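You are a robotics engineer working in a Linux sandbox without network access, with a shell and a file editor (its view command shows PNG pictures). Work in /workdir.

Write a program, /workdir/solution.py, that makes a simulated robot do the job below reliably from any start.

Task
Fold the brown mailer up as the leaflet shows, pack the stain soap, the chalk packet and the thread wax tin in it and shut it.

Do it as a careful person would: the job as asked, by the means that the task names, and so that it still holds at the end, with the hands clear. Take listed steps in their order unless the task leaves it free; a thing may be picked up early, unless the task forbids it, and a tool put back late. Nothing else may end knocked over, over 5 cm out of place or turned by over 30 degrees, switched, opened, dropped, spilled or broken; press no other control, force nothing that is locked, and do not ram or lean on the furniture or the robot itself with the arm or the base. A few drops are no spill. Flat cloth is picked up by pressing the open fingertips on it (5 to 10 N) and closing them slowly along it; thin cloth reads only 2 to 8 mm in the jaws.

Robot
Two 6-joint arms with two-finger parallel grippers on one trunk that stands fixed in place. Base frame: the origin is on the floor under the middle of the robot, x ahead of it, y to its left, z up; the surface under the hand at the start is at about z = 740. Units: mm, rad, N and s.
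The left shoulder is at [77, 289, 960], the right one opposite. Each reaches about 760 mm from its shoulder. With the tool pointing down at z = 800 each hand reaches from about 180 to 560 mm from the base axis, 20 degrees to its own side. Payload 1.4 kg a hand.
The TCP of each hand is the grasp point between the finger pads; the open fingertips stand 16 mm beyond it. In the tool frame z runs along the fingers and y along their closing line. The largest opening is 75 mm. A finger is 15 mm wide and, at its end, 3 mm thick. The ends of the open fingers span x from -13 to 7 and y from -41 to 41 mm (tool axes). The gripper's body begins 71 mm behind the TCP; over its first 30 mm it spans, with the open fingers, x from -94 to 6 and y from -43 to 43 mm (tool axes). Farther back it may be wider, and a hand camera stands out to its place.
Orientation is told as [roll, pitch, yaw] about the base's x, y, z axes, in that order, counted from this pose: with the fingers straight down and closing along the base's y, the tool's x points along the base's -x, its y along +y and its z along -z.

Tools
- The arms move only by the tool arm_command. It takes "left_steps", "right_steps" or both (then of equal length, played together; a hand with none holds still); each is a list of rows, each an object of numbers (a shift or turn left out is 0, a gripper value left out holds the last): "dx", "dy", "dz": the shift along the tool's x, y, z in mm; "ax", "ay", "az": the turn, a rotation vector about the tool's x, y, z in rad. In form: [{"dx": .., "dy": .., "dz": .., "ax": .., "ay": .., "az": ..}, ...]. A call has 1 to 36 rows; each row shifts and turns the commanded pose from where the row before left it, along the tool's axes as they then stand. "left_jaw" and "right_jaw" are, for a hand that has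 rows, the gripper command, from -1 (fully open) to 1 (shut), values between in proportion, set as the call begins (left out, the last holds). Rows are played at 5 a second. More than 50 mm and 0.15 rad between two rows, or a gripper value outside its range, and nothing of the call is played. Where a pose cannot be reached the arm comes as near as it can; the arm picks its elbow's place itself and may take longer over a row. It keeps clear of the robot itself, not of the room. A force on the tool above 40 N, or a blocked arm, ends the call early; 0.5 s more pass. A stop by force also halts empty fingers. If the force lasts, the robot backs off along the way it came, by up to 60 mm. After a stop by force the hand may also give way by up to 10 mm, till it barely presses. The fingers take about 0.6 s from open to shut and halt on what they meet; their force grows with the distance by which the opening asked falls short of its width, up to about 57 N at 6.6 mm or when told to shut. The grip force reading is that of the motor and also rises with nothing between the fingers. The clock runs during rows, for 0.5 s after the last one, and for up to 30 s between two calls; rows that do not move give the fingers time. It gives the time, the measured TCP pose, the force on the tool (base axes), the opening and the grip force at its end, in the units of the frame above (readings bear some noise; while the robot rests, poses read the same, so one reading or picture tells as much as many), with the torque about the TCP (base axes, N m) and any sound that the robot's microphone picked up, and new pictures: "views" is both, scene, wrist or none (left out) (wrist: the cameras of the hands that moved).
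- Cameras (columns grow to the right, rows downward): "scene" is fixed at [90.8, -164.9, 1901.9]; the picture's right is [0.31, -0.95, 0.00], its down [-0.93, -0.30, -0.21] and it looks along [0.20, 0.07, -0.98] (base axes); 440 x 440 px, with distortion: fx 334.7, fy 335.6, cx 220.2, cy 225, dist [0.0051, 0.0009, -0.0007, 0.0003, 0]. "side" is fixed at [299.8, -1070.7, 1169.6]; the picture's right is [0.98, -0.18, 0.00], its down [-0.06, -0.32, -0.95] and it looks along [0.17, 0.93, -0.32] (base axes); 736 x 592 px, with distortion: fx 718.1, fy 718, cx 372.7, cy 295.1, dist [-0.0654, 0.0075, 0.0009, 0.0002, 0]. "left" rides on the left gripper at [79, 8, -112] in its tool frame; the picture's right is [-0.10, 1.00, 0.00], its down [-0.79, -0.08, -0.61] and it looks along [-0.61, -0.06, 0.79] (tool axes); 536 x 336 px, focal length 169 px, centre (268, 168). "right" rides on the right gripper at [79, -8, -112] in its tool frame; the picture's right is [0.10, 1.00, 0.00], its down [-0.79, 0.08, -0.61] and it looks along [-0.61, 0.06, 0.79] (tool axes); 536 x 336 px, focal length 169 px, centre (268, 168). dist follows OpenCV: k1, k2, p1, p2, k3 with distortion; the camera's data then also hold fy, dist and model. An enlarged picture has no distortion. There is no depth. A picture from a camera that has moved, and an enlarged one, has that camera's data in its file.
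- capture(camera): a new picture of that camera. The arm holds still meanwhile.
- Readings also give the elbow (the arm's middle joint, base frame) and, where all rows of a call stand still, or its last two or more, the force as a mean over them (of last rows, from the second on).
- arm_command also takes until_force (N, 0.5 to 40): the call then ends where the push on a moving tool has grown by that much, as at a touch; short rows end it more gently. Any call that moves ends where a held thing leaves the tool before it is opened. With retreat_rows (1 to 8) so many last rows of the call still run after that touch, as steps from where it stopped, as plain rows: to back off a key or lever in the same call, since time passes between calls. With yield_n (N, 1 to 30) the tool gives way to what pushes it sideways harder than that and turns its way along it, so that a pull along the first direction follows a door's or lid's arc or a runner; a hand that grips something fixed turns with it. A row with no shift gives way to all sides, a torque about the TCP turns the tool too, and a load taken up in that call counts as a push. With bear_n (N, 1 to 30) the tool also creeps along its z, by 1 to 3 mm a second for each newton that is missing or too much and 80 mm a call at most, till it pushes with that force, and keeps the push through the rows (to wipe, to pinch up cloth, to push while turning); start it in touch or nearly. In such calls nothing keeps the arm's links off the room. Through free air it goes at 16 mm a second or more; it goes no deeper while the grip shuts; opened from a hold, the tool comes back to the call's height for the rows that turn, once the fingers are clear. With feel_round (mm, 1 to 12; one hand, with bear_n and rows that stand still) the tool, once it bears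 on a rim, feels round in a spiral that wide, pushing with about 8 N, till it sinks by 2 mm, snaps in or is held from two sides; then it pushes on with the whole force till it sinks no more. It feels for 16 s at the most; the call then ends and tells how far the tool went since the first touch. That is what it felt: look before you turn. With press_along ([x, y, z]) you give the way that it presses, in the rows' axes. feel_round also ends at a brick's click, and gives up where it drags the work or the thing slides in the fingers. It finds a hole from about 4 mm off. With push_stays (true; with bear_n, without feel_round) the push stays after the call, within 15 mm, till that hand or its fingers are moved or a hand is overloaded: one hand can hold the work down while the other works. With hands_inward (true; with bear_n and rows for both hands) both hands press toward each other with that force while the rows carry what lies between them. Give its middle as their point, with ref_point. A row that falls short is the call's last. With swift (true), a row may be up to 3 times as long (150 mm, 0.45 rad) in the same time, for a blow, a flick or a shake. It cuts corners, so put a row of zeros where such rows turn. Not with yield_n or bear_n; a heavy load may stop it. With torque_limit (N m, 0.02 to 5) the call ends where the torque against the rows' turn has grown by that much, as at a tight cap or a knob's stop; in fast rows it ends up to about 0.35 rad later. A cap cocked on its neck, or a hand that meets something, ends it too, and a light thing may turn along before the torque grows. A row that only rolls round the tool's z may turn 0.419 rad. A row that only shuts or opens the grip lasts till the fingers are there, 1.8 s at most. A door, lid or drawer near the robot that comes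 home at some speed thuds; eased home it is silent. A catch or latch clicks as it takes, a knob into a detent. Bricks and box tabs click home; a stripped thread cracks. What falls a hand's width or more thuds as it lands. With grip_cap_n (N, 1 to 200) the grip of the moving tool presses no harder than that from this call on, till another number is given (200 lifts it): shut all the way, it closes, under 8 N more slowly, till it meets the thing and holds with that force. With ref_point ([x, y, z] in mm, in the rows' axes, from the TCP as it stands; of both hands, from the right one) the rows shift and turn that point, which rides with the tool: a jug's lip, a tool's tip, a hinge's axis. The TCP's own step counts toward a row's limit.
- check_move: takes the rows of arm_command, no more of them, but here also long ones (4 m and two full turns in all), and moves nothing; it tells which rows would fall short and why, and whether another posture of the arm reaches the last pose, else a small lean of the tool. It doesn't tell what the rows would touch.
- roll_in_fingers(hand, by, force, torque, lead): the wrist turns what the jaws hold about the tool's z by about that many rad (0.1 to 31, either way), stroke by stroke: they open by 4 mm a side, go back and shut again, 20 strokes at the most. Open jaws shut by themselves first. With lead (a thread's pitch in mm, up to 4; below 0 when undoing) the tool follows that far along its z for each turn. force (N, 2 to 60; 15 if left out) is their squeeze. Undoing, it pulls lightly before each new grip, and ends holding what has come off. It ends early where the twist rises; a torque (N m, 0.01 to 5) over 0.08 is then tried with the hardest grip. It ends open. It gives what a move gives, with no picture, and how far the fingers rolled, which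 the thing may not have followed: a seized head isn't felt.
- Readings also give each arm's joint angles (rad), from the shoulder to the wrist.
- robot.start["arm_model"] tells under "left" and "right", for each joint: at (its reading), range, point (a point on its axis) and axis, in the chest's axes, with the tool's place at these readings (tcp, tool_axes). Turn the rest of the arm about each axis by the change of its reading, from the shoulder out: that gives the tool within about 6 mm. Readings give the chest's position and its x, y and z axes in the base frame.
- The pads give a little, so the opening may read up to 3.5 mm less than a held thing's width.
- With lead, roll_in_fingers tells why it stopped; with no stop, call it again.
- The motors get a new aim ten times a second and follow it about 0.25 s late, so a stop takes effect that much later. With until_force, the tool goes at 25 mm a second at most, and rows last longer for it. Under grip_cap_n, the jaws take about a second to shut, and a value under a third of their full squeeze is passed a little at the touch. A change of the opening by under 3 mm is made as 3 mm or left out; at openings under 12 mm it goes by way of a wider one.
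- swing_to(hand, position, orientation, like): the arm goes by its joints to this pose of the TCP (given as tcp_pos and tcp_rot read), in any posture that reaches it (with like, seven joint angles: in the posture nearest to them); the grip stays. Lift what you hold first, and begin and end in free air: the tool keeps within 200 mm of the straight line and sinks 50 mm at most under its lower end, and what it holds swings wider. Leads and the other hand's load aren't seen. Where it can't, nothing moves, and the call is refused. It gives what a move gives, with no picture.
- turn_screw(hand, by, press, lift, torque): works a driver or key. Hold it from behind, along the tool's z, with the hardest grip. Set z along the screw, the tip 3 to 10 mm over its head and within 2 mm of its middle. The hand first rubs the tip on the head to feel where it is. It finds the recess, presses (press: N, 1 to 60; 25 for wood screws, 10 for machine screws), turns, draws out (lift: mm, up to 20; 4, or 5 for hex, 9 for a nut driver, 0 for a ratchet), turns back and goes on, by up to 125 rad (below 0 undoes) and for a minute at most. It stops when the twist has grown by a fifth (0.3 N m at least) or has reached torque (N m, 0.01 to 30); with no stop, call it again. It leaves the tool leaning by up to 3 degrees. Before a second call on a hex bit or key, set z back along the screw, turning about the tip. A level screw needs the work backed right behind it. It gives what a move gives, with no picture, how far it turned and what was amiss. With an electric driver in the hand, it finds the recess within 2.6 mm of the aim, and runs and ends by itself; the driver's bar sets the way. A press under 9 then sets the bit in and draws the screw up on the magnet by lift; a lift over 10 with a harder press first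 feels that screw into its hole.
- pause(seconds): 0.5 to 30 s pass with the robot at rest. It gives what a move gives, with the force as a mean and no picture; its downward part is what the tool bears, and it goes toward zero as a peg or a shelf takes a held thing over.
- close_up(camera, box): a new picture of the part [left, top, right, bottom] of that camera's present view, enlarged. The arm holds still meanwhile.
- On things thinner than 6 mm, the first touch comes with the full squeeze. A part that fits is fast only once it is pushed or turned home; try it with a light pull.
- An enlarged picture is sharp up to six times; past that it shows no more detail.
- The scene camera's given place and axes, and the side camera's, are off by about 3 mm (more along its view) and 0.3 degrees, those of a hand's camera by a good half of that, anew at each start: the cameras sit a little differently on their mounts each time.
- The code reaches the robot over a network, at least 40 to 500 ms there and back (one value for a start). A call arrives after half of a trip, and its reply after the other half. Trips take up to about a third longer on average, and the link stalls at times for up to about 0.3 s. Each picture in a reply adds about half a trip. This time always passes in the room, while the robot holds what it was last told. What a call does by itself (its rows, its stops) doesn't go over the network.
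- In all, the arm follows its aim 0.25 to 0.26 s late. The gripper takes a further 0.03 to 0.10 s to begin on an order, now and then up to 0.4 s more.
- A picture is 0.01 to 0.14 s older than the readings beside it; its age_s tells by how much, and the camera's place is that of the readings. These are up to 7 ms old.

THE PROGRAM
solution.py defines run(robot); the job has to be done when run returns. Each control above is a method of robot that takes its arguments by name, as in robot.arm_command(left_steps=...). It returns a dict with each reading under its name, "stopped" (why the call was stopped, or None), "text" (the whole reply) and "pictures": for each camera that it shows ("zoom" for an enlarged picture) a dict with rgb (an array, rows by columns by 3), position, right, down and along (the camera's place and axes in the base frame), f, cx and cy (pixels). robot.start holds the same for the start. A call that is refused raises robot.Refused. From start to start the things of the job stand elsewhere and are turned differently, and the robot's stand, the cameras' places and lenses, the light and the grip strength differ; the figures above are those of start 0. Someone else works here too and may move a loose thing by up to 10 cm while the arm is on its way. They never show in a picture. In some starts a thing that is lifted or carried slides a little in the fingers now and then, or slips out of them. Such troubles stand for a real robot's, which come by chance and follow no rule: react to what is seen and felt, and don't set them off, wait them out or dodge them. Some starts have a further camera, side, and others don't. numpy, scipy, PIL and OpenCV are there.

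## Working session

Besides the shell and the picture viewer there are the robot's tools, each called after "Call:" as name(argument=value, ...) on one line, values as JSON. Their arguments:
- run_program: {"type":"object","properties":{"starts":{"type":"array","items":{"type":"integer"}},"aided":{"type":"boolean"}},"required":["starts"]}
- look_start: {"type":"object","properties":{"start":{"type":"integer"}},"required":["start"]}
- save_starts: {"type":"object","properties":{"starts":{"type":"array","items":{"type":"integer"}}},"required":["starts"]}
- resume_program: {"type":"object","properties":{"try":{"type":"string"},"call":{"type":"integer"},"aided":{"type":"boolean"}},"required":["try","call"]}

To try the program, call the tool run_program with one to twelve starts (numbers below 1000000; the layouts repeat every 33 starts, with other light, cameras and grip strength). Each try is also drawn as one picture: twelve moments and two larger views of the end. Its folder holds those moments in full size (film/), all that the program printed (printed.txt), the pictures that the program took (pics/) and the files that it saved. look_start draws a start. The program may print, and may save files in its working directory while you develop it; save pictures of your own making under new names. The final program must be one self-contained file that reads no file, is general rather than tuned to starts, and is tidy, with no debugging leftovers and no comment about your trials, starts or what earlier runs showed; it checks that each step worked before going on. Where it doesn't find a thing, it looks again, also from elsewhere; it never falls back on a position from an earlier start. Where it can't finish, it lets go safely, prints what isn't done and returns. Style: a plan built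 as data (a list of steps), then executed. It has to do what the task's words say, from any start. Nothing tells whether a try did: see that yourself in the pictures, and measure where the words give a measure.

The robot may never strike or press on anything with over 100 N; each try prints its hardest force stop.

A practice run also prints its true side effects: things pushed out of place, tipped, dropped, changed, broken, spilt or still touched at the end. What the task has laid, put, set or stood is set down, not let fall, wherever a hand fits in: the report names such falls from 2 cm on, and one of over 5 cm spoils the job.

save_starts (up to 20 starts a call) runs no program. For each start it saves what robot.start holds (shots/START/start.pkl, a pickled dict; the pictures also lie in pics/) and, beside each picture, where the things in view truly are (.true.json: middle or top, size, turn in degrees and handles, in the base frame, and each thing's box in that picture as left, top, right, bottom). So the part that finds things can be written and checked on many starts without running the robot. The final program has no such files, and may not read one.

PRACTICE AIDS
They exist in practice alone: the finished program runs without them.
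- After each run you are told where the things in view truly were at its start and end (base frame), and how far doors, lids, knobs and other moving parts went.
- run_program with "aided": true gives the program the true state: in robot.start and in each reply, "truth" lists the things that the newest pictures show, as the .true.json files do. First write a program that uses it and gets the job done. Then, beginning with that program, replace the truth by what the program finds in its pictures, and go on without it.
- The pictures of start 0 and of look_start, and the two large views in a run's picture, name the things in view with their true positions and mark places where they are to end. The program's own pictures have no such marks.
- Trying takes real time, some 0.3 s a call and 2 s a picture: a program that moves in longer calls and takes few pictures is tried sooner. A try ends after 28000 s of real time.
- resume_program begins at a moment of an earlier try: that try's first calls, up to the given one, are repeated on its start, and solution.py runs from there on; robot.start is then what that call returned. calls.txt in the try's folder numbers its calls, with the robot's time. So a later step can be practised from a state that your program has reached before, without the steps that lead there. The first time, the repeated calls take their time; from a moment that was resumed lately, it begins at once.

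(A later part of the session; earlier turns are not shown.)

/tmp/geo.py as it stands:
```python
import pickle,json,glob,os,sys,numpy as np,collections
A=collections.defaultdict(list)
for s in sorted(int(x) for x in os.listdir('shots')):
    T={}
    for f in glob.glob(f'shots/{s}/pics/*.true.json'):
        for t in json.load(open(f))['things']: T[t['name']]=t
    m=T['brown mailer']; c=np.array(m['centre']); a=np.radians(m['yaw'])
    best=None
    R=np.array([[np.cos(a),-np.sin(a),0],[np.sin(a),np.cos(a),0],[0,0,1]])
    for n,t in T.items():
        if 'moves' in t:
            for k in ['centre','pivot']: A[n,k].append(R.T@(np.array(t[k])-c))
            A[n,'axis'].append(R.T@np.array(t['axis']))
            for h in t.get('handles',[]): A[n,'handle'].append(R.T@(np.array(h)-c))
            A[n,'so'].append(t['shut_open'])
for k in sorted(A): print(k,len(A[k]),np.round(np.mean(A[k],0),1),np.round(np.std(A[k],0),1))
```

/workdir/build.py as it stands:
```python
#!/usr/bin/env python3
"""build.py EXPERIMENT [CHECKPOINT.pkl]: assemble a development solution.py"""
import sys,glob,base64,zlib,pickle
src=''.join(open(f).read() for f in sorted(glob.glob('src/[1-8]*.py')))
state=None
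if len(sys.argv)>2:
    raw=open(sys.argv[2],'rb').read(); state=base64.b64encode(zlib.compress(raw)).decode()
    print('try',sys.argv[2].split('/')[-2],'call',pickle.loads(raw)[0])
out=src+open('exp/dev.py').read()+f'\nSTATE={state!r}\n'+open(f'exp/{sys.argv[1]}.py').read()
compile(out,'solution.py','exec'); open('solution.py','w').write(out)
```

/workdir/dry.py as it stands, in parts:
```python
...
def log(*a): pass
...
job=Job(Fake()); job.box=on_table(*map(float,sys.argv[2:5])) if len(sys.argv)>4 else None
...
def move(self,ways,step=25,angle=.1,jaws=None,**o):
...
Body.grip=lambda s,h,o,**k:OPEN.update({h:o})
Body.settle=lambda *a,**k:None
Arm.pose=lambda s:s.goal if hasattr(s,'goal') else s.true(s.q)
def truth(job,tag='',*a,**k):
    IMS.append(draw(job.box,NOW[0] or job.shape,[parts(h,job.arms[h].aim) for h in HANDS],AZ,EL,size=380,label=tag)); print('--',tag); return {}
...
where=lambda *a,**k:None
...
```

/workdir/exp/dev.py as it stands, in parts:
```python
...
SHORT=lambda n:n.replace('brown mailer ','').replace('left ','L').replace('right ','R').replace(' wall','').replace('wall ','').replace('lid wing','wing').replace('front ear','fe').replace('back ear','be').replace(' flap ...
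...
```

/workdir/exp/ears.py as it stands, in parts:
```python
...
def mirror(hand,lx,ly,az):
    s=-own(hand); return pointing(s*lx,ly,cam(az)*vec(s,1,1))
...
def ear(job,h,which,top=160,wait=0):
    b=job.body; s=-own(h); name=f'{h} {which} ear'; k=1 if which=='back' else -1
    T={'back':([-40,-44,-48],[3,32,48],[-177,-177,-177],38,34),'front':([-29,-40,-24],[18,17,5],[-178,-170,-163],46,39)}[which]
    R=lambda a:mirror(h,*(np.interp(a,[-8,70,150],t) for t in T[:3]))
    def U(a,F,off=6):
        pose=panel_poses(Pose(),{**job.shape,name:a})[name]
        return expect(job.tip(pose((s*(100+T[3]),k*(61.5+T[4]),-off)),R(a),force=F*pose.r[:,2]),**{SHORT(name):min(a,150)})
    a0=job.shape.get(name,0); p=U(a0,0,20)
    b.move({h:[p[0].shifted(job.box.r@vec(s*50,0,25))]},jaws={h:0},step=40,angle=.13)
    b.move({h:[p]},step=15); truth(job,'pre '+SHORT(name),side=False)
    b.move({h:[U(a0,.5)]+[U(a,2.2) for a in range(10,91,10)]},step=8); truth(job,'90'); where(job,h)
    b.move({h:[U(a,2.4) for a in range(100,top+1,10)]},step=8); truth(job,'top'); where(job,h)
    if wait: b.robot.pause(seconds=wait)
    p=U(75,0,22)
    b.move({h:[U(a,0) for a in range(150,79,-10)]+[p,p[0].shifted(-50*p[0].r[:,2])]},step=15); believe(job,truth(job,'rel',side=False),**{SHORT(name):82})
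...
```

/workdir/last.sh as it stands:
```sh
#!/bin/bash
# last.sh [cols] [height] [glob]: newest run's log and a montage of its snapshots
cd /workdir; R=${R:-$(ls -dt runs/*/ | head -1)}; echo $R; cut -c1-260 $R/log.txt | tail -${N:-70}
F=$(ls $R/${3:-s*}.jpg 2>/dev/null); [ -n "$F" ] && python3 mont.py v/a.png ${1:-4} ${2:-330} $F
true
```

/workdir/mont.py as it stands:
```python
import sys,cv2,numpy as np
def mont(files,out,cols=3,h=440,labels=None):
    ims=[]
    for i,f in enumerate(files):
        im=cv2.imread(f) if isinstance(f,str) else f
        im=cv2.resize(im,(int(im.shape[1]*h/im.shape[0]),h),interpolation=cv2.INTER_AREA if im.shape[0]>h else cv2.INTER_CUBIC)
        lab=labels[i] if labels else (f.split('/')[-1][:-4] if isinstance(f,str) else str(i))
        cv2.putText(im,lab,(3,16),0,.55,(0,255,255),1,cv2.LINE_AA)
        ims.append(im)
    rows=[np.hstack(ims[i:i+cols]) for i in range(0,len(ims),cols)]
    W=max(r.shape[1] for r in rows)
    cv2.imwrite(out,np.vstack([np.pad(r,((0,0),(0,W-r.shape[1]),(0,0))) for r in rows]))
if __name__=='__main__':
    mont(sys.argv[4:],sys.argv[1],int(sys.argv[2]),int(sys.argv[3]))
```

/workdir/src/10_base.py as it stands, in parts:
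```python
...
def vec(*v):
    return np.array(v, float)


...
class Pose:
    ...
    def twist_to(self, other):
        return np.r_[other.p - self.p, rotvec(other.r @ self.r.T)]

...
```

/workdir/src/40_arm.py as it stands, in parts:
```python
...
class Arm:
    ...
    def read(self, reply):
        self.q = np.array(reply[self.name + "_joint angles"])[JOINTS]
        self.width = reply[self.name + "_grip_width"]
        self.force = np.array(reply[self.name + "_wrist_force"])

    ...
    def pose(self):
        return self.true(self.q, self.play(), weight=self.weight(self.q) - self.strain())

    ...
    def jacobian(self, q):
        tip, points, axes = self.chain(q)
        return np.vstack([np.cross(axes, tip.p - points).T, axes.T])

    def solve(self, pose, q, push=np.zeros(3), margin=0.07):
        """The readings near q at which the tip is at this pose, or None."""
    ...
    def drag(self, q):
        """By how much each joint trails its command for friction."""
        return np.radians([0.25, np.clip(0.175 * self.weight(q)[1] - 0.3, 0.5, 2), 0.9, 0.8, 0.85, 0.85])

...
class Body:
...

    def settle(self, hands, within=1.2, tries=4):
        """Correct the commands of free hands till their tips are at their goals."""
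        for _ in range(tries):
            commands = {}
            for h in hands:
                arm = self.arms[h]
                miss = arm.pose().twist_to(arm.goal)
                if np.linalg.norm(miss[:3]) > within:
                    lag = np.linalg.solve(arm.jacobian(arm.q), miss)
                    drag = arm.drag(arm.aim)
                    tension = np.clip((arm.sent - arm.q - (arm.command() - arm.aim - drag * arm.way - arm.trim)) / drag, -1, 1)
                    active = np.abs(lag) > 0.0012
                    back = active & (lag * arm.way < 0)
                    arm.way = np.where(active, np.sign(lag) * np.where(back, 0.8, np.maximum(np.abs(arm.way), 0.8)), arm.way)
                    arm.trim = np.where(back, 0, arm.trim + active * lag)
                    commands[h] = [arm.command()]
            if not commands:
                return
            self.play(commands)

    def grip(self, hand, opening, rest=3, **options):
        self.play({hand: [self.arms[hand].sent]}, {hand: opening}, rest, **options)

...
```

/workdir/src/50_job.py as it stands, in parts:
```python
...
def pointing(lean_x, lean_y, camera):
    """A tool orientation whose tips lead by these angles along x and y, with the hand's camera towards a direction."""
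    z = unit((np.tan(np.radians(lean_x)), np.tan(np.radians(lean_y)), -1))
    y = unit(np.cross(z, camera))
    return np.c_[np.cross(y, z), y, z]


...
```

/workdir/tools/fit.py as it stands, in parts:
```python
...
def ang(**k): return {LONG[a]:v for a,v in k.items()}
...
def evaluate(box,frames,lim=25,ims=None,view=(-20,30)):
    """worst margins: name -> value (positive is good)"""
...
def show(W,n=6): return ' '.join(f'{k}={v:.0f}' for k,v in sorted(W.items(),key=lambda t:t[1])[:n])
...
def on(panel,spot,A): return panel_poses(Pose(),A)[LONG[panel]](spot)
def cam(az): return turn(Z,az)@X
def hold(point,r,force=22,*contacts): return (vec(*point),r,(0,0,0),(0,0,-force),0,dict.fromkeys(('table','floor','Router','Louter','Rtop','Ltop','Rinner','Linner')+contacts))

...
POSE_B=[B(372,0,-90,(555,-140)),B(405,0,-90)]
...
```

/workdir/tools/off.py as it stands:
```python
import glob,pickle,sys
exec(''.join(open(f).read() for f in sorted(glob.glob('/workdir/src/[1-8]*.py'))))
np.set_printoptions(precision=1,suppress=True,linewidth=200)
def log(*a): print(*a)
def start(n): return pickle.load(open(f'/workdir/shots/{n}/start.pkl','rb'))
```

View /workdir/v/a.png

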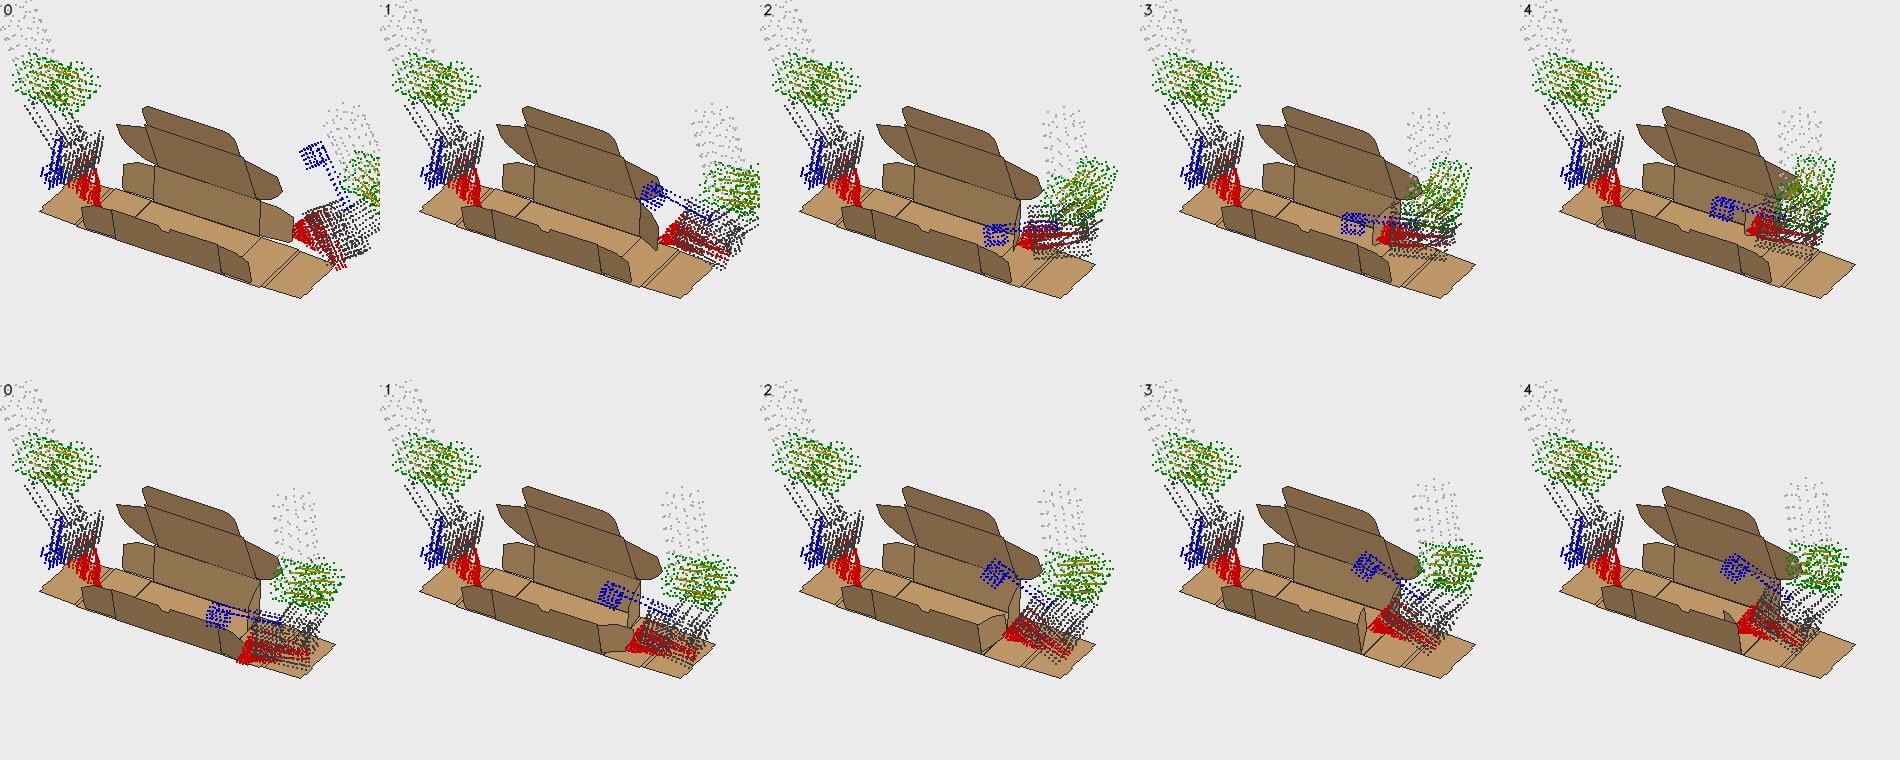

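```bash
cd /workdir && cat > tools/o3.py <<'E'
exec(open('/workdir/tools/fit.py').read())
H=hold((-155,-10,3),pointing(31,7,cam(-60)),20)
def ev(S,E,k,a,lx,ly,c,rad=48,z=14):
    A=ang(**S,**{E:a}); low=np.interp(a,[-8,70,145],[22,35,55])
    fr=(A,{'left':H,'right':(on(E,(100+rad,k*(61.5+z),-7),A),pointing(lx,ly,cam(c)),(0,0,0),(0,0,0),0,{E:'tip','low':low,'Router':1,'Rtop':1,'Rinner':1,'floor':1,'table':1})})
    W={}
    for i,b in enumerate(POSE_B):
        for kk,v in evaluate(b,[fr]).items(): W[kk]=min(v,W.get(kk,99))
    return W
import itertools,sys
S,E,k=(dict(front=78,back=86,lid=26),'Rbe',1) if sys.argv[1]=='b' else (dict(front=78,back=86,lid=26,Rbe=80),'Rfe',-1)
G={'b':{-6:([-50,-40,-30],[-15,-5,5],[-60,-90,-120,-180]),35:([-50,-40,-30],[0,15,30],[-90,-120,-150,-180]),80:([-50,-40,-30,-20],[15,30,45],[-90,-120,-150,-180]),145:([-45,-30,-15],[30,40,50],[-120,-150,-180,-200])},
   'f':{-8:([-30,-15,0],[30,40,48],[-150,-180,-210]),35:([-30,-15,0],[20,35],[-150,-180,-210]),80:([-40,-25,-10],[0,15,30],[-120,-150,-180,-210]),145:([-45,-30,-15],[-10,0,10],[-120,-150,-180,-210])}}[sys.argv[1]]
for a,g in G.items():
    R=[(min(W.values()),p,W) for p in itertools.product(*g) for W in [ev(S,E,k,a,*p)]]
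    R.sort(key=lambda t:-t[0]); print('a',a)
    for v,p,W in R[:6]: print('  ',p,show(W,3))
E
(python3 tools/o3.py b) > v/ob.txt 2>&1 & (python3 tools/o3.py f > v/of.txt 2>&1); wait; cat v/ob.txt v/of.txt
```

```text
a -6
   (-40, 5, -120) r:far/Rbe@0=11 r:leaflet=13 r:penf+/Rbe@0=20
   (-50, 5, -60) r:leaflet=11 r:penf+/Rbe@0=24 r:penf-/Rbe@0=24
   (-40, -15, -180) r:leaflet=10 r:body/table=18 r:penf+/Rbe@0=25
   (-50, 5, -90) r:leaflet=4 r:penf+/Rbe@0=22 r:penf-/Rbe@0=22
   (-40, -5, -180) r:far/Rbe@0=4 r:body/table=24 r:penf+/Rbe@0=25
   (-50, 5, -120) r:leaflet=4 r:far/Rbe@0=19 r:body/table=20
a 35
   (-50, 0, -90) r:penf+/Rbe@0=25 r:far/Rbe@0=25 r:penf-/Rbe@0=25
   (-50, 15, -90) r:penf+/Rbe@0=25 r:far/Rbe@0=25 r:penf-/Rbe@0=25
   (-50, 15, -120) r:penf+/Rbe@0=25 r:far/Rbe@0=25 r:penf-/Rbe@0=25
   (-50, 30, -90) r:penf+/Rbe@0=25 r:far/Rbe@0=25 r:penf-/Rbe@0=25
   (-50, 30, -120) r:penf+/Rbe@0=25 r:far/Rbe@0=25 r:penf-/Rbe@0=25
   (-40, 15, -150) r:penf+/Rbe@0=25 r:far/Rbe@0=25 r:penf-/Rbe@0=25
a 80
   (-50, 30, -120) r:penf+/Rbe@0=25 r:far/Rbe@0=25 r:penf-/Rbe@0=25
   (-50, 45, -90) r:penf+/Rbe@0=25 r:far/Rbe@0=25 r:penf-/Rbe@0=25
   (-50, 45, -120) r:penf+/Rbe@0=25 r:far/Rbe@0=25 r:penf-/Rbe@0=25
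   (-40, 30, -150) r:penf+/Rbe@0=25 r:far/Rbe@0=25 r:penf-/Rbe@0=25
   (-50, 15, -120) r:body/Rwing@0=23 r:penf+/Rbe@0=25 r:far/Rbe@0=25
   (-40, 45, -120) r:body/Rfe@0=22 r:penf+/Rbe@0=25 r:far/Rbe@0=25
a 145
   (-45, 40, -150) r:body/Rwing@0=12 r:body/Rfe@0=17 r:j5/Rwing@0=19
   (-30, 40, -150) r:body/Rwing@0=7 r:body/Rfe@0=10 r:body/front@0=17
   (-30, 40, -180) r:joint=6 r:body/front@0=7 r:body/Rfe@0=8
   (-45, 50, -150) r:body/Rfe@0=6 r:body/Rinner@0=19 r:joint=20
   (-30, 50, -120) r:body/Rfe@0=6 r:body/Rwing@0=10 r:body/front@0=16
   (-15, 40, -150) r:j5/tuck@0=6 r:body/front@0=7 r:body/Rwing@0=8
a -8
   (-30, 30, -150) r:body=4 r:penf+/Rfe@0=25 r:far/Rfe@0=25
   (-30, 30, -180) r:body=-12 r:far/Rfe@0=-10 r:joint=20
   (0, 40, -150) r:body=-13 r:joint=21 r:far/Rfe@0=23
   (0, 30, -150) r:far/Rfe@0=-14 r:body=21 r:penf+/Rfe@0=25
   (-15, 30, -180) r:far/Rfe@0=-22 r:body=-8 r:joint=4
   (-15, 30, -150) r:far/Rfe@0=-22 r:body=7 r:penf+/Rfe@0=25
a 35
   (-30, 20, -180) r:joint=24 r:penf+/Rfe@0=25 r:far/Rfe@0=25
   (-30, 35, -150) r:body=21 r:penf+/Rfe@0=25 r:far/Rfe@0=25
   (-15, 35, -150) r:body=18 r:penf+/Rfe@0=25 r:far/Rfe@0=25
   (-30, 35, -180) r:body=4 r:joint=21 r:penf+/Rfe@0=25
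   (-15, 35, -180) r:body=-0 r:joint=8 r:penf+/Rfe@0=25
   (-30, 20, -150) r:far/Rfe@0=-11 r:penf+/Rfe@0=25 r:penf-/Rfe@0=25
a 80
   (-25, 30, -150) r:penf+/Rfe@0=25 r:far/Rfe@0=25 r:penf-/Rfe@0=25
   (-25, 15, -150) r:f+/Rbe@0=25 r:f-/Rbe@0=25 r:penf+/Rfe@0=25
   (-40, 30, -150) r:f+/Rbe@0=24 r:f-/Rbe@0=24 r:penf+/Rfe@0=25
   (-40, 0, -150) r:f+/Rbe@0=24 r:f-/Rbe@0=24 r:penf+/Rfe@0=25
   (-40, 15, -150) r:f+/Rbe@0=24 r:f-/Rbe@0=24 r:penf+/Rfe@0=25
   (-40, 0, -180) r:joint=24 r:penf+/Rfe@0=25 r:far/Rfe@0=25
a 145
   (-45, 10, -150) r:f+/Rbe@0=7 r:f-/Rbe@0=17 r:f-/front@0=18
   (-45, -10, -180) r:joint=6 r:cam/tuck@0=11 r:f+/Rbe@0=14
   (-45, 0, -180) r:joint=5 r:f+/Rbe@0=21 r:body/Rinner@0=21
   (-45, 10, -180) r:joint=5 r:f-/front@0=16 r:body/Rinner@0=18
   (-30, 10, -150) r:j5/Rwing@0=5 r:f+/Rbe@0=11 r:f-/front@0=14
   (-45, 0, -150) r:f+/Rbe@0=3 r:f-/Rbe@0=14 r:body/Rinner@0=16
```

```bash
cd /workdir && python3 - <<'E'
s=open('exp/ears.py').read()
a=s.index("    T={'back'"); b=s.index("    def U(a,F,off=6)")
s=s[:a]+"""    T={'back':([-48,-48,-46,-45],[-2,15,32,40],[-80,-105,-130,-150],48,14),'front':([-28,-30,-35,-42],[24,22,12,2],[-160,-165,-160,-168],47,14)}[which]
    R=lambda a:mirror(h,*(np.interp(a,[-6,35,80,145],t) for t in T[:3]))
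"""+s[b:]
s=s.replace("""    b.move({h:[U(a0,.5)]+[U(a,2.2) for a in range(10,91,10)]},step=8); truth(job,'90'); where(job,h)""","""    b.move({h:[U(a0,.5)]+[U(a,2) for a in range(10,41,10)]},step=8); truth(job,'40'); where(job,h)
    b.move({h:[U(a,2) for a in range(50,91,10)]},step=8); truth(job,'90',side=False); where(job,h)""").replace("top=160","top=150").replace("U(a,2.4)","U(a,2.2)")
open('exp/ears.py','w').write(s)
E
./dry.py ears 408 -3 -90 && ./build.py ears runs/038_start14/ck_B.pkl
```

```text
          l arms 548 body 114 J 17 | 
          l arms 544 body 114 J 42 | 
          l arms 525 body 114 J 57 | l:f+/Louter=0 l:f+/Ltop=5 l:f-/Louter=0
          r arms 370 body 121 J 19 | 
          r arms 320 body 131 J 36 | l:f+/Ltop=5
-- pre Rbe
          r arms 294 body 131 J 39 | l:f+/Ltop=5 r:f+/Rbe=0 r:f-/Rbe=0
-- 40
          r arms 257 body 131 J 41 | l:f+/Ltop=5 r:f+/Rbe=0 r:f-/Rbe=0
-- 90
          r arms 222 body 131 J 37 | l:f+/Ltop=5 r:f+/Rbe=2 r:f-/Rbe=3 r:body/Rwing=7
-- top
          r arms 220 body 129 J 38 | l:f+/Ltop=5 r:f+/Rbe=1 r:f-/Rbe=2 r:body/Rwing=6
-- rel
          r arms 334 body 93 J 27 | 
          r arms 333 body 64 J 18 | 
          r arms 285 body 64 J 17 | l:f+/Ltop=5
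-- pre Rfe
          r arms 283 body 80 J 20 | l:f+/Ltop=5 r:f+/Rfe=0 r:f-/Rfe=2
-- 40
          r arms 256 body 131 J 36 | l:f+/Ltop=5 r:f+/Rfe=1 r:f-/Rfe=1
-- 90
          r arms 218 body 131 J 26 | l:f+/Ltop=5 r:f+/Rfe=1 r:f-/Rfe=1 r:f-/Router=8 r:f-/Rtop=7 r:f-/Rinner=7
-- top
          r arms 218 body 131 J 25 | l:f+/Ltop=5 r:f+/Rfe=1 r:f-/Rfe=1 r:f-/Router=8 r:f-/Rtop=7 r:f-/Rinner=7
-- rel
try 038_start14 call 115
```

Call:
resume_program(try="038_start14", call=115, aided=true)

```text
start 14: the program ran to its end; ended at 349 s after 30 calls; force stops 0; side effects: order box left side is still touched; picture: runs/040_start14/film.png
truly, at the start (base frame, mm): brown mailer middle [464.0, -52.0, 741.0], turned 4.0 degrees; stain soap middle [251.0, 278.0, 749.0], turned -108.0 degrees; brown mailer inside top [464.0, -48.0, 743.0], turned 4.0 degrees; chalk packet middle [346.0, 364.0, 748.0], turned -63.0 degrees; thread wax tin middle [315.0, -324.0, 748.0], turned 17.0 degrees; brown mailer left lid wing middle [334.0, 131.0, 741.0], turned to 0.0 degrees (shut 90.0, open 0.0); brown mailer left front ear middle [343.0, -154.0, 741.0], turned to -0.0 degrees (shut 90.0, open 0.0); brown mailer left back ear middle [331.0, 35.0, 741.0], turned to 0.0 degrees (shut 90.0, open 0.0); brown mailer left wall top middle [288.0, -63.0, 741.0], turned to 0.0 degrees (shut 90.0, open 0.0); brown mailer left outer wall middle [326.0, -60.0, 741.0], turned to 0.0 degrees (shut 90.0, open 0.0); brown mailer left inner wall middle [251.0, -65.0, 741.0], turned to 0.0 degrees (shut 90.0, open 0.0); brown mailer lid middle [452.0, 138.0, 741.0], turned to -0.0 degrees (shut 90.0, open 0.0); brown mailer tuck flap middle [446.0, 229.0, 741.0], turned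 to -0.0 degrees (shut 90.0, open 0.0); brown mailer back wall middle [458.0, 44.0, 741.0], turned to -0.0 degrees (shut 90.0, open 0.0); brown mailer front wall middle [470.0, -147.0, 741.0], turned to 0.0 degrees (shut 90.0, open 0.0); brown mailer right lid wing middle [570.0, 146.0, 741.0], turned to 0.0 degrees (shut 90.0, open 0.0)
truly, at the end (base frame, mm): brown mailer middle [409.0, -3.0, 742.0], turned -90.0 degrees; stain soap middle [251.0, 278.0, 749.0], turned -108.0 degrees; brown mailer inside top [413.0, -3.0, 743.0], turned -90.0 degrees; chalk packet middle [346.0, 364.0, 748.0], turned -63.0 degrees; thread wax tin middle [315.0, -324.0, 748.0], turned 17.0 degrees; brown mailer left wall top middle [408.0, 173.0, 741.0], turned to 1.3 degrees (shut 90.0, open 0.0); brown mailer left outer wall middle [408.0, 135.0, 741.0], turned to -0.1 degrees (shut 90.0, open 0.0); brown mailer left inner wall middle [408.0, 210.0, 742.0], turned to -0.0 degrees (shut 90.0, open 0.0); brown mailer left front ear middle [336.0, 124.0, 773.0], turned to -8.1 degrees (shut 90.0, open 0.0); brown mailer right front ear middle [367.0, -105.0, 780.0], turned to 85.2 degrees (shut 90.0, open 0.0); brown mailer right wall top middle [409.0, -179.0, 742.0], turned to -0.6 degrees (shut 90.0, open 0.0); brown mailer right outer wall middle [409.0, -141.0, 742.0], turned to 0.1 degrees (shut 90.0, open 0.0); brown mailer right inner wall middle [409.0, -216.0, 742.0], turned to 0.5 degrees (shut 90.0, open 0.0); brown mailer left back ear middle [481.0, 125.0, 773.0], turned to -5.4 degrees (shut 90.0, open 0.0); brown mailer right back ear middle [470.0, -129.0, 776.0], turned to 17.9 degrees (shut 90.0, open 0.0); brown mailer right lid wing middle [476.0, -121.0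, 868.0], turned to 0.0 degrees (shut 90.0, open 0.0)
truly, parts that move: brown mailer left lid wing turns from 90 (shut) to 0 (open) degrees: 0 at the start, 0 to 0 on the way, 0 at the end; brown mailer left front ear turns from 90 (shut) to 0 (open) degrees: -0 at the start, -8.2 to -0 on the way, -8.1 at the end; brown mailer left back ear turns from 90 (shut) to 0 (open) degrees: 0 at the start, -5.4 to 0 on the way, -5.4 at the end; brown mailer left wall top turns from 90 (shut) to 0 (open) degrees: 0 at the start, 0 to 1.3 on the way, 1.3 at the end; brown mailer left outer wall turns from 90 (shut) to 0 (open) degrees: 0 at the start, -0.1 to 1.4 on the way, -0.1 at the end; brown mailer left inner wall turns from 90 (shut) to 0 (open) degrees: 0 at the start, 0 to 0 on the way, -0 at the end; brown mailer lid turns from 90 (shut) to 0 (open) degrees: -0 at the start, -0 to 26 on the way, 25.1 at the end; brown mailer tuck flap turns from 90 (shut) to 0 (open) degrees: -0 at the start, -0 to 1.3 on the way, 1.3 at the end
```

```bash
cd /workdir && ./last.sh 6 280
```

```text
runs/040_start14/
[121] pre Rbe: Lfe=-8 Lbe=-5 Rbe=-5 Ltop=1 Rtop=-1 | ? front,back,Rfe,lid,tuck | ([408.0, -3.0, 742.0], -90.0, 0)
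[124] 40: Lfe=-8 Rfe=-8 Lbe=-5 Rbe=49 Ltop=1 Rtop=-1 | ? front,back,lid,Lwing,tuck | ([408.0, -3.0, 742.0], -90.0, 0)
     r tip [140.5  17.8  11.9] miss [ -1.1 -18.8  -3.9] read [-2.2 -4.6  2.4] felt [-1.8  1.7 -0.1] w 0.0
[126] 90: Lfe=-8 Rfe=-8 Lbe=-5 Rbe=23 Ltop=1 Rtop=-1 | ? front,back,lid,Lwing,tuck | ([408.0, -3.0, 742.0], -90.0, 0)
     r tip [103.3   6.4  17.9] miss [-4.2 -7.3  1.8] read [ 0.1 -3.4  4.6] felt [-0.7  0.8 -0.2] w 0.0
[129] top: back=76 Lfe=-8 Lbe=-5 Rbe=14 Ltop=1 Rtop=-1 lid=25 | ? front,Rfe,Rinner,Lwing,tuck | ([408.0, -3.0, 741.0], -90.0, 0)
     r tip [64.3 46.  30.4] miss [ 2.1 14.8 14.5] read [-3.   2.3 -3. ] felt [-1.5  0.7 -1. ] w 0.0
[131] rel: Lfe=-8 Rfe=-8 Lbe=-5 Rbe=18 Ltop=1 Rtop=-1 | ? front,back,lid,Lwing,tuck | ([408.0, -3.0, 742.0], -90.0, 0)
[135] pre Rfe: front=76 Lfe=-8 Rfe=-8 Lbe=-5 Ltop=1 Rtop=-1 | ? back,Rbe,lid,Rwing,tuck | ([408.0, -3.0, 742.0], -90.0, 0)
[138] 40: Lfe=-8 Rfe=42 Lbe=-5 Rbe=18 Louter=1 Ltop=1 Rtop=-1 | ? front,back,lid,Lwing,tuck | ([409.0, -3.0, 744.0], -90.0, 1)
     r tip [136.8 -36.4  28.8] miss [-4.   4.9  7.7] read [ 0.8  4.9 -1.5] felt [0.1 0.3 0.7] w 0.0
[140] 90: Lfe=-8 Rfe=90 Lbe=-5 Rbe=18 Ltop=1 Rtop=-1 | ? front,back,lid,Lwing,tuck | ([409.0, -3.0, 742.0], -90.0, 0)
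     r tip [108.3 -15.4  30.8] miss [0.8 4.  4. ] read [-1.6  3.7 -1.9] felt [-1.8 -0.3 -0. ] w 0.0
[143] top: front=77 back=76 Lfe=-8 Rfe=156 Lbe=-5 Rbe=18 Ltop=1 Rtop=-1 | ? Rinner,lid,Lwing,Rwing,tuck | ([409.0, -3.0, 742.0], -90.0, 0)
     r tip [ 64.2 -43.9  23.1] miss [ 1.1 -8.   0.6] read [-1.4 -0.9 -3. ] felt [-1.2 -0.6 -0.7] w 0.0
[145] rel: Lfe=-8 Rfe=85 Lbe=-5 Rbe=18 Ltop=1 Rtop=-1 | ? front,back,lid,Lwing,tuck | ([409.0, -3.0, 742.0], -90.0, 0)
checkpoint Rears at call 145
```

View /workdir/v/a.png

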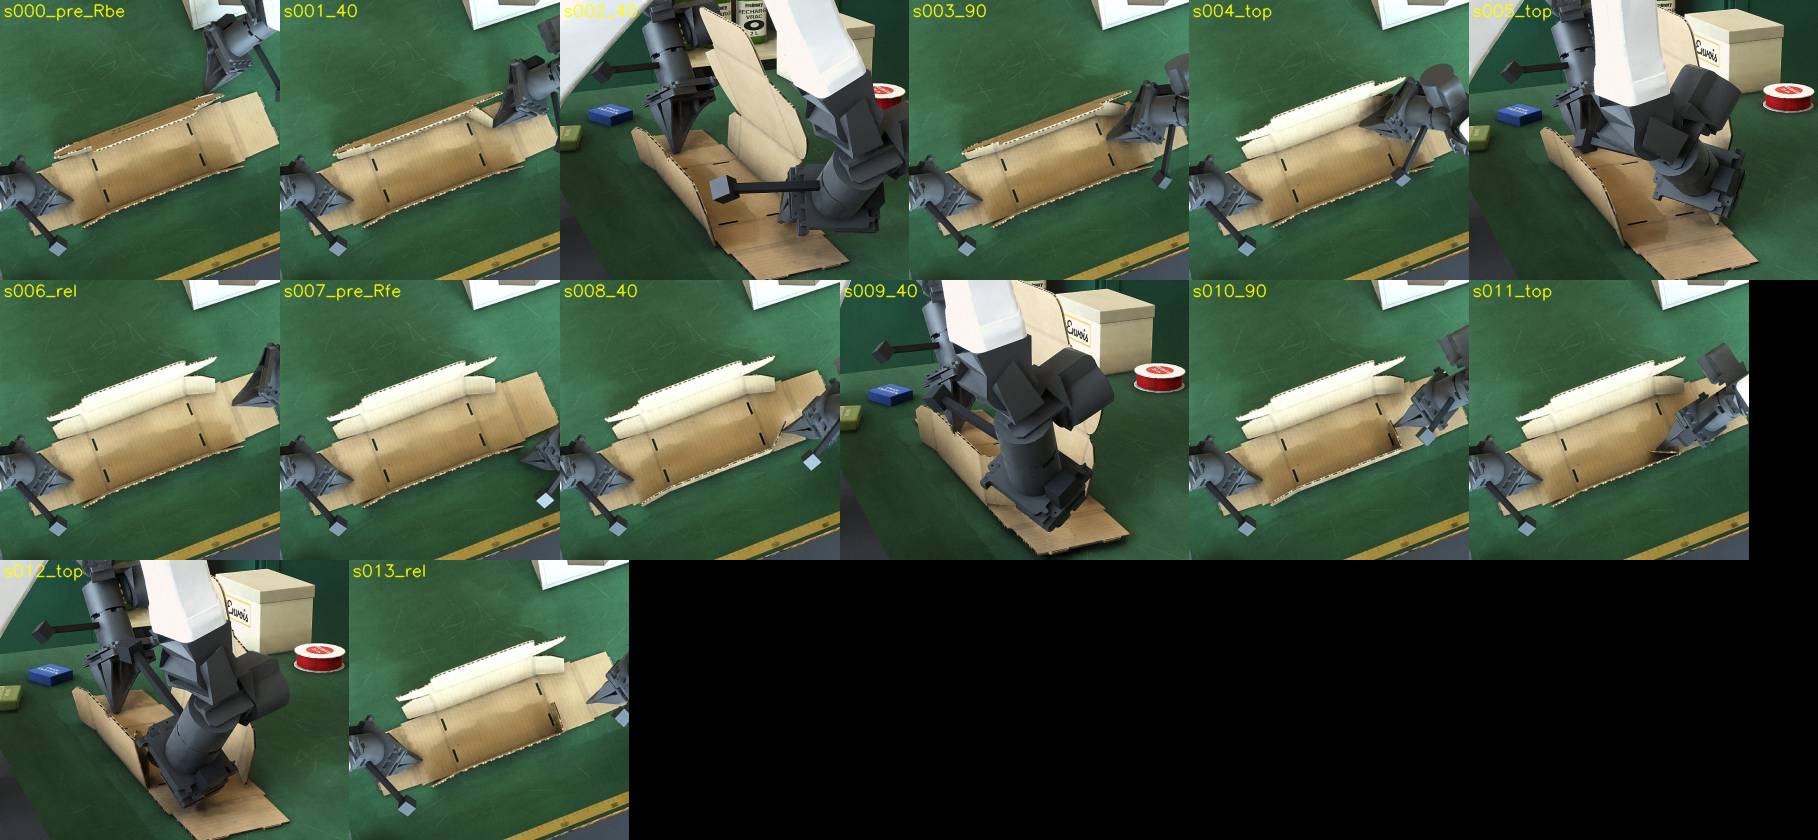

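```bash
cd /workdir && python3 - <<'E'
s=open('src/40_arm.py').read()
a=s.index("    def settle("); b=s.index("    def grip(")
s=s[:a]+'''    def follow(self, hand, waypoints, step=10, gain=0.7, most=3):
        """Take a hand through its waypoints, making up at each for what it missed, with at most so many newtons."""
        arm = self.arms[hand]
        for waypoint in waypoints:
            self.move({hand: [waypoint]}, step)
            lag = np.linalg.solve(arm.jacobian(arm.q), arm.pose().twist_to(arm.goal))
            limit = most * vec(0.5, 0.5, 0.4, 0.25, 0.2, 0.06) / arm.STIFFNESS + arm.drag(arm.aim)
            log('     miss', self.frame.r.T @ (arm.pose().p - arm.goal.p), 'lag', np.degrees(lag), 'trim', np.degrees(arm.trim), 'way', arm.way)
            arm.trim = np.clip(arm.trim + gain * lag, -limit, limit)

'''+s[b:]
open('src/40_arm.py','w').write(s)
s=open('exp/ears.py').read()
s=s.replace("[-80,-105,-130,-150],48,14)","[-80,-105,-130,-150],44,14)")
s=s.replace("""    b.move({h:[p]},step=15); truth(job,'pre '+SHORT(name),side=False)""","""    b.frame=job.box; b.follow(h,[p,U(a0,0,13)])""")
s=s.replace("b.move({h:[U(a0,.5)]+[U(a,2) for a in range(10,41,10)]},step=8)","b.follow(h,[U(a0,.3)]+[U(a,1.2) for a in range(10,41,10)])")
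s=s.replace("b.move({h:[U(a,2) for a in range(50,91,10)]},step=8)","b.follow(h,[U(a,1.4) for a in range(50,91,10)])")
s=s.replace("b.move({h:[U(a,2.2) for a in range(100,top+1,10)]},step=8)","b.follow(h,[U(a,1.6) for a in range(100,top+1,10)])")
s=s.replace("truth(job,'40')","truth(job,'40',side=False)")
open('exp/ears.py','w').write(s)
s=open('dry.py').read()
s=s.replace("Body.settle=lambda *a,**k:None","Body.follow=lambda s,h,W,step=10,**k:move(s,{h:W},step)")
open('dry.py','w').write(s)
E
./build.py ears runs/038_start14/ck_B.pkl
```

```text
try 038_start14 call 115
```

Call:
resume_program(try="038_start14", call=115, aided=true)

```text
start 14: the program ran to its end; ended at 367 s after 54 calls; force stops 0; side effects: order box left side is still touched; picture: runs/041_start14/film.png
truly, at the start (base frame, mm): brown mailer middle [464.0, -52.0, 741.0], turned 4.0 degrees; stain soap middle [251.0, 278.0, 749.0], turned -108.0 degrees; brown mailer inside top [464.0, -48.0, 743.0], turned 4.0 degrees; chalk packet middle [346.0, 364.0, 748.0], turned -63.0 degrees; thread wax tin middle [315.0, -324.0, 748.0], turned 17.0 degrees; brown mailer left lid wing middle [334.0, 131.0, 741.0], turned to 0.0 degrees (shut 90.0, open 0.0); brown mailer left front ear middle [343.0, -154.0, 741.0], turned to -0.0 degrees (shut 90.0, open 0.0); brown mailer left back ear middle [331.0, 35.0, 741.0], turned to 0.0 degrees (shut 90.0, open 0.0); brown mailer left wall top middle [288.0, -63.0, 741.0], turned to 0.0 degrees (shut 90.0, open 0.0); brown mailer left outer wall middle [326.0, -60.0, 741.0], turned to 0.0 degrees (shut 90.0, open 0.0); brown mailer left inner wall middle [251.0, -65.0, 741.0], turned to 0.0 degrees (shut 90.0, open 0.0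); brown mailer lid middle [452.0, 138.0, 741.0], turned to -0.0 degrees (shut 90.0, open 0.0); brown mailer tuck flap middle [446.0, 229.0, 741.0], turned to -0.0 degrees (shut 90.0, open 0.0); brown mailer back wall middle [458.0, 44.0, 741.0], turned to -0.0 degrees (shut 90.0, open 0.0); brown mailer front wall middle [470.0, -147.0, 741.0], turned to 0.0 degrees (shut 90.0, open 0.0); brown mailer right lid wing middle [570.0, 146.0, 741.0], turned to 0.0 degrees (shut 90.0, open 0.0)
truly, at the end (base frame, mm): brown mailer middle [409.0, -3.0, 742.0], turned -90.0 degrees; stain soap middle [251.0, 278.0, 749.0], turned -108.0 degrees; brown mailer inside top [413.0, -3.0, 743.0], turned -90.0 degrees; chalk packet middle [346.0, 364.0, 748.0], turned -63.0 degrees; thread wax tin middle [315.0, -324.0, 748.0], turned 17.0 degrees; brown mailer left wall top middle [409.0, 173.0, 741.0], turned to 1.4 degrees (shut 90.0, open 0.0); brown mailer left outer wall middle [409.0, 135.0, 741.0], turned to -0.1 degrees (shut 90.0, open 0.0); brown mailer left inner wall middle [408.0, 210.0, 742.0], turned to -0.0 degrees (shut 90.0, open 0.0); brown mailer left front ear middle [336.0, 124.0, 773.0], turned to -8.1 degrees (shut 90.0, open 0.0); brown mailer right front ear middle [367.0, -106.0, 780.0], turned to 83.3 degrees (shut 90.0, open 0.0); brown mailer right wall top middle [409.0, -179.0, 742.0], turned to -0.6 degrees (shut 90.0, open 0.0); brown mailer right outer wall middle [409.0, -141.0, 742.0], turned to 0.0 degrees (shut 90.0, open 0.0); brown mailer right inner wall middle [409.0, -216.0, 742.0], turned to 0.5 degrees (shut 90.0, open 0.0); brown mailer left back ear middle [483.0, 124.0, 772.0], turned to -5.4 degrees (shut 90.0, open 0.0);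 brown mailer right back ear middle [454.0, -107.0, 781.0], turned to 81.9 degrees (shut 90.0, open 0.0); brown mailer right lid wing middle [484.0, -121.0, 867.0], turned to 0.0 degrees (shut 90.0, open 0.0)
truly, parts that move: brown mailer left lid wing turns from 90 (shut) to 0 (open) degrees: 0 at the start, 0 to 0 on the way, 0 at the end; brown mailer left front ear turns from 90 (shut) to 0 (open) degrees: -0 at the start, -8.2 to -0 on the way, -8.1 at the end; brown mailer left back ear turns from 90 (shut) to 0 (open) degrees: 0 at the start, -5.4 to 0 on the way, -5.4 at the end; brown mailer left wall top turns from 90 (shut) to 0 (open) degrees: 0 at the start, 0 to 1.4 on the way, 1.4 at the end; brown mailer left outer wall turns from 90 (shut) to 0 (open) degrees: 0 at the start, -0.1 to 0.9 on the way, -0.1 at the end; brown mailer left inner wall turns from 90 (shut) to 0 (open) degrees: 0 at the start, 0 to 0 on the way, -0 at the end; brown mailer lid turns from 90 (shut) to 0 (open) degrees: -0 at the start, -0 to 26 on the way, 26 at the end; brown mailer tuck flap turns from 90 (shut) to 0 (open) degrees: -0 at the start, -0 to 1.3 on the way, 1.3 at the end
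```

```bash
cd /workdir && ./last.sh 5 280
```

```text
runs/041_start14/
     miss [ 3.9 -0.4  0. ] lag [ 0.3  0.4 -0.4 -0.1 -0.5  0.2] trim [0. 0. 0. 0. 0. 0.] way [ 1.  1.  1. -1. -1.  1.]
     miss [ 3.6 -3.6 -7.9] lag [ 0.3 -0.9 -0.1 -0.1 -0.5 -0.2] trim [ 0.2  0.2 -0.2 -0.1 -0.3  0.1] way [ 0.8 -1.   1.  -1.  -1.   0.7]
     miss [2.4 1.5 2.5] lag [ 0.3  0.3  0.1 -0.3 -0.3 -0.3] trim [ 0.3 -0.4 -0.3 -0.1 -0.6 -0. ] way [ 0.7 -1.   1.  -1.  -1.   0.5]
     miss [-2.  -6.2  0.2] lag [-0.3 -0.1  0.1 -1.6  0.2  1.4] trim [ 0.2 -0.1 -0.1 -0.2 -0.3 -0.1] way [-1.  -1.   1.  -1.   0.1  1. ]
     miss [-2.6 -4.7  1.1] lag [-0.3  0.2 -0.3 -0.7  0.3  0.6] trim [-0.  -0.1 -0.  -0.8 -0.1  0.5] way [-1. -1.  1. -1.  1.  1.]
     miss [-1.4 -5.5 -0.7] lag [-0.1 -0.1 -0.3 -0.7  0.4  0.6] trim [-0.1  0.  -0.1 -0.8  0.1  0.6] way [-1. -1.  1. -1.  1.  1.]
     miss [ 1.8 -2.9 -0.3] lag [ 0.3 -0.3  0.5 -1.7  0.5  0.9] trim [-0.2 -0.  -0.2 -0.8  0.2  0.6] way [ 0.3 -1.   1.  -1.   1.   1. ]
[127] 40: Lfe=-8 Rfe=-8 Lbe=-5 Rbe=39 Ltop=1 Rtop=-1 | ? front,back,lid,Lwing,tuck | ([408.0, -3.0, 742.0], -90.0, 0)
     r tip [140.4  36.3  15.5] miss [ 1.8 -2.9 -0.3] read [-1.8 -5.6  2.6] felt [-1.5  1.1 -0.3] w 0.0
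     miss [ 2.8 -4.6 -0.3] lag [ 0.5 -0.1 -0.  -1.4  0.7  0.8] trim [ 0.  -0.1  0.1 -1.2  0.4  0.8] way [ 1. -1.  1. -1.  1.  1.]
     miss [-0.4 -5.7 -1.3] lag [ 0.  -0.1 -0.3 -0.9  0.5  0.4] trim [ 0.3 -0.1  0.  -1.4  0.5  0.8] way [ 1. -1.  1. -1.  1.  1.]
     miss [ 1. -5. -1.] lag [ 0.3 -0.1 -0.1 -1.   0.8  0.6] trim [ 0.2 -0.1 -0.1 -1.2  0.6  0.7] way [ 1. -1.  1. -1.  1.  1.]
     miss [ 0.3 -5.  -1.2] lag [ 0.2 -0.1 -0.  -1.2  0.7  0.6] trim [ 0.2 -0.1 -0.1 -1.2  0.7  0.7] way [ 1. -1.  1. -1.  1.  1.]
     miss [0.5 0.9 1.1] lag [ 0.1  0.  -0.2  0.5  0.1 -0.1] trim [ 0.3 -0.1 -0.1 -1.6  0.9  0.9] way [ 1. -1.  1. -1.  1.  1.]
[133] 90: Lfe=-8 Rfe=-8 Lbe=-5 Rbe=88 Ltop=1 Rtop=-1 | ? front,back,lid,Lwing,tuck | ([408.0, -3.0, 742.0], -90.0, 0)
     r tip [108.   18.6  17.2] miss [0.5 0.9 1.1] read [-2.4 -3.   3.8] felt [-2.9  1.6 -1.2] w 0.0
     miss [-0.1  0.4  1.3] lag [ 0.   0.2 -0.1  0.2  0.  -0.1] trim [ 0.3 -0.1 -0.2 -1.   0.8  0.6] way [ 1.  -0.3  1.  -1.   1.   1. ]
     miss [0.9 3.1 4.9] lag [ 0.2  0.7 -0.   0.1  0.1  0.3] trim [ 0.2  0.  -0.2 -0.7  0.7  0.5] way [ 1.  1.  1. -1.  1.  1.]
     miss [-0.2  1.5  2.8] lag [ 0.1  0.4  0.1 -0.3  0.2  0.3] trim [ 0.3  0.4 -0.2 -0.5  0.6  0.5] way [ 1.  1.  1. -1.  1.  1.]
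     miss [0.6 1.2 1.5] lag [ 0.1  0.2 -0.2  0.6 -0.1 -0.1] trim [ 0.3  0.6 -0.1 -0.5  0.6  0.6] way [ 1.  1.  1. -1.  1.  1.]
     miss [ 2.3 -0.5 -0.5] lag [ 0.3  0.1 -0.3 -0.1 -0.   0.1] trim [ 0.3  0.6 -0.2 -0.1  0.4  0.4] way [ 1.   1.  -0.3 -1.   1.   1. ]
     miss [-0.   5.7  3.9] lag [ 0.2  0.1  0.5  0.3 -0.1 -0.2] trim [ 0.4  0.6 -0.3 -0.2  0.3  0.4] way [ 1.  1. -1. -1.  1.  1.]
[141] top: back=79 Lfe=-8 Rfe=-8 Lbe=-5 Rbe=151 Ltop=1 Rtop=-1 | ? front,Rinner,lid,Lwing,tuck | ([408.0, -3.0, 741.0], -90.0, 0)
     r tip [65.6 38.9 19.8] miss [-0.   5.7  3.9] read [-2.4  3.3 -3.5] felt [-2.7  2.2 -1.6] w 0.0
[143] rel: Lfe=-8 Rfe=-8 Lbe=-5 Rbe=82 Ltop=1 Rtop=-1 | ? front,back,lid,Lwing,tuck | ([408.0, -3.0, 742.0], -90.0, 0)
     miss [ 1.7 -5.3  0.6] lag [ 0.3  0.8 -0.5 -1.4  0.3  0.4] trim [0. 0. 0. 0. 0. 0.] way [ 1.   1.   0.6 -1.   1.   1. ]
     miss [-2.6  7.4  5.5] lag [-0.4  0.7  0.1  1.4 -0.3 -0.4] trim [ 0.2  0.5 -0.3 -0.9  0.2  0.2] way [-1.   0.6 -1.   1.  -0.  -1. ]
     miss [-2.2  4.4  3.6] lag [-0.5  0.6  0.1  0.6 -0.4  0.1] trim [-0.1  0.9 -0.2  0.1 -0.  -0. ] way [-1.   0.4 -1.   1.  -0.9 -1. ]
     miss [-1.7  4.6  2.2] lag [-0.1 -0.   0.4  0.6  0.2  0.3] trim [-0.3  1.  -0.1  0.4 -0.2  0. ] way [-1.   1.  -1.   1.  -1.  -0.8]
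     miss [-0.9 -0.5  0.6] lag [-0.1  0.1 -0.  -0.1  0.1 -0.1] trim [-0.4  0.9  0.2  0.7 -0.1  0.2] way [-1.  1. -1.  1. -1.  1.]
     miss [-0.8 -2.5  0.7] lag [-0.2  0.4 -0.6  0.2 -0.  -0.3] trim [-0.4  0.8  0.1  0.6 -0.1  0.1] way [-1.  1. -1.  1. -1.  1.]
     miss [-0.6 -1.3 -1.1] lag [-0.2 -0.1  0.1 -0.4 -0.2 -0.6] trim [-0.5  0.9 -0.2  0.6 -0.  -0.1] way [-1.   1.  -1.   1.  -1.   0.4]
[153] 40: front=83 Lfe=-8 Rfe=33 Lbe=-5 Rbe=82 Ltop=1 Rtop=-1 | ? back,lid,Lwing,Rwing,tuck | ([409.0, -3.0, 742.0], -90.0, 0)
     r tip [140.2 -42.6  20.1] miss [-0.6 -1.3 -1.1] read [ 1.4  5.3 -1.9] felt [1.1 0.3 2. ] w 0.0
     miss [-0.   2.6  1.1] lag [-0.   0.2 -0.2  0.9 -0.2  0. ] trim [-0.5  0.6 -0.1  0.2 -0.1 -0.4] way [-0.8  1.  -1.   1.  -1.  -1. ]
     miss [2.5 2.8 1.6] lag [ 0.3  0.5 -0.1  0.3 -0.4  0.2] trim [-0.4  0.6 -0.2  0.6 -0.2 -0.3] way [ 0.5  1.  -1.   1.  -1.  -1. ]
     miss [ 3.2  2.2 -1. ] lag [ 0.4 -0.1  0.   0.2 -0.4  0.1] trim [-0.1  0.7 -0.2  0.7 -0.4 -0.1] way [ 1.  1. -1.  1. -1. -1.]
     miss [1.1 4.3 2. ] lag [ 0.1  0.3  0.3 -0.  -0.4  0. ] trim [ 0.1  0.6 -0.2  0.6 -0.6 -0. ] way [ 1.  1. -1.  1. -1. -1.]
     miss [ 0.8 -1.3 -0.4] lag [ 0.1 -0.   0.1 -0.5 -0.   0.6] trim [ 0.2  0.7  0.1  0.6 -0.8 -0. ] way [ 1.  1. -1.  1. -1.  1.]
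[159] 90: front=83 Lfe=-8 Rfe=90 Lbe=-5 Rbe=82 Ltop=1 Rtop=-1 | ? back,lid,Lwing,Rwing,tuck | ([409.0, -3.0, 742.0], -90.0, 0)
     r tip [108.3 -20.7  26.3] miss [ 0.8 -1.3 -0.4] read [-2.8  3.3 -2.4] felt [-1.7 -0.1  0.3] w 0.0
     miss [-0.1 -2.  -0.6] lag [ 0.  -0.1 -0.2 -0.   0.2  0.2] trim [ 0.2  0.6  0.1  0.2 -0.7  0.3] way [ 1.  1. -1.  1. -1.  1.]
     miss [ 0.4 -0.   0.2] lag [ 0.1 -0.1 -0.   0.   0.2  0.1] trim [ 0.2  0.5  0.   0.2 -0.4  0.4] way [ 1.  1. -1.  1. -1.  1.]
     miss [ 1.  -0.7 -0.5] lag [ 0.1 -0.   0.1 -0.4 -0.1  0.1] trim [ 0.3  0.4 -0.   0.2 -0.2  0.4] way [ 1.  1. -1.  1. -1.  1.]
     miss [ 0.5 -2.4  0.1] lag [-0.1  0.2 -0.1 -0.7 -0.2  0.1] trim [ 0.3  0.3  0.  -0.1 -0.3  0.4] way [ 1.   1.  -1.   0.1 -1.   1. ]
     miss [ 0.6 -1.4 -0.6] lag [-0.1  0.1  0.1 -0.7 -0.3  0.2] trim [ 0.2  0.4 -0.1 -0.5 -0.3  0.4] way [ 1.   1.  -0.1 -1.  -1.   1. ]
     miss [-0.4 -3.3 -0.1] lag [-0.1 -0.  -0.2 -0.5  0.4 -0.1] trim [ 0.1  0.4  0.  -0.9 -0.5  0.5] way [ 1.  1.  1. -1. -1.  1.]
[167] top: front=78 back=72 Lfe=-8 Rfe=153 Lbe=-5 Rbe=82 Ltop=1 Rtop=-1 | ? Rinner,lid,Lwing,Rwing,tuck | ([409.0, -3.0, 742.0], -90.0, 0)
     r tip [ 62.6 -39.3  22.5] miss [-0.4 -3.3 -0.1] read [-1.1 -1.  -1.6] felt [-1.  -0.3 -0.1] w 0.0
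[169] rel: Lfe=-8 Rfe=83 Lbe=-5 Rbe=82 Ltop=1 Rtop=-1 | ? front,back,lid,Lwing,tuck | ([409.0, -3.0, 742.0], -90.0, 0)
checkpoint Rears at call 169
```

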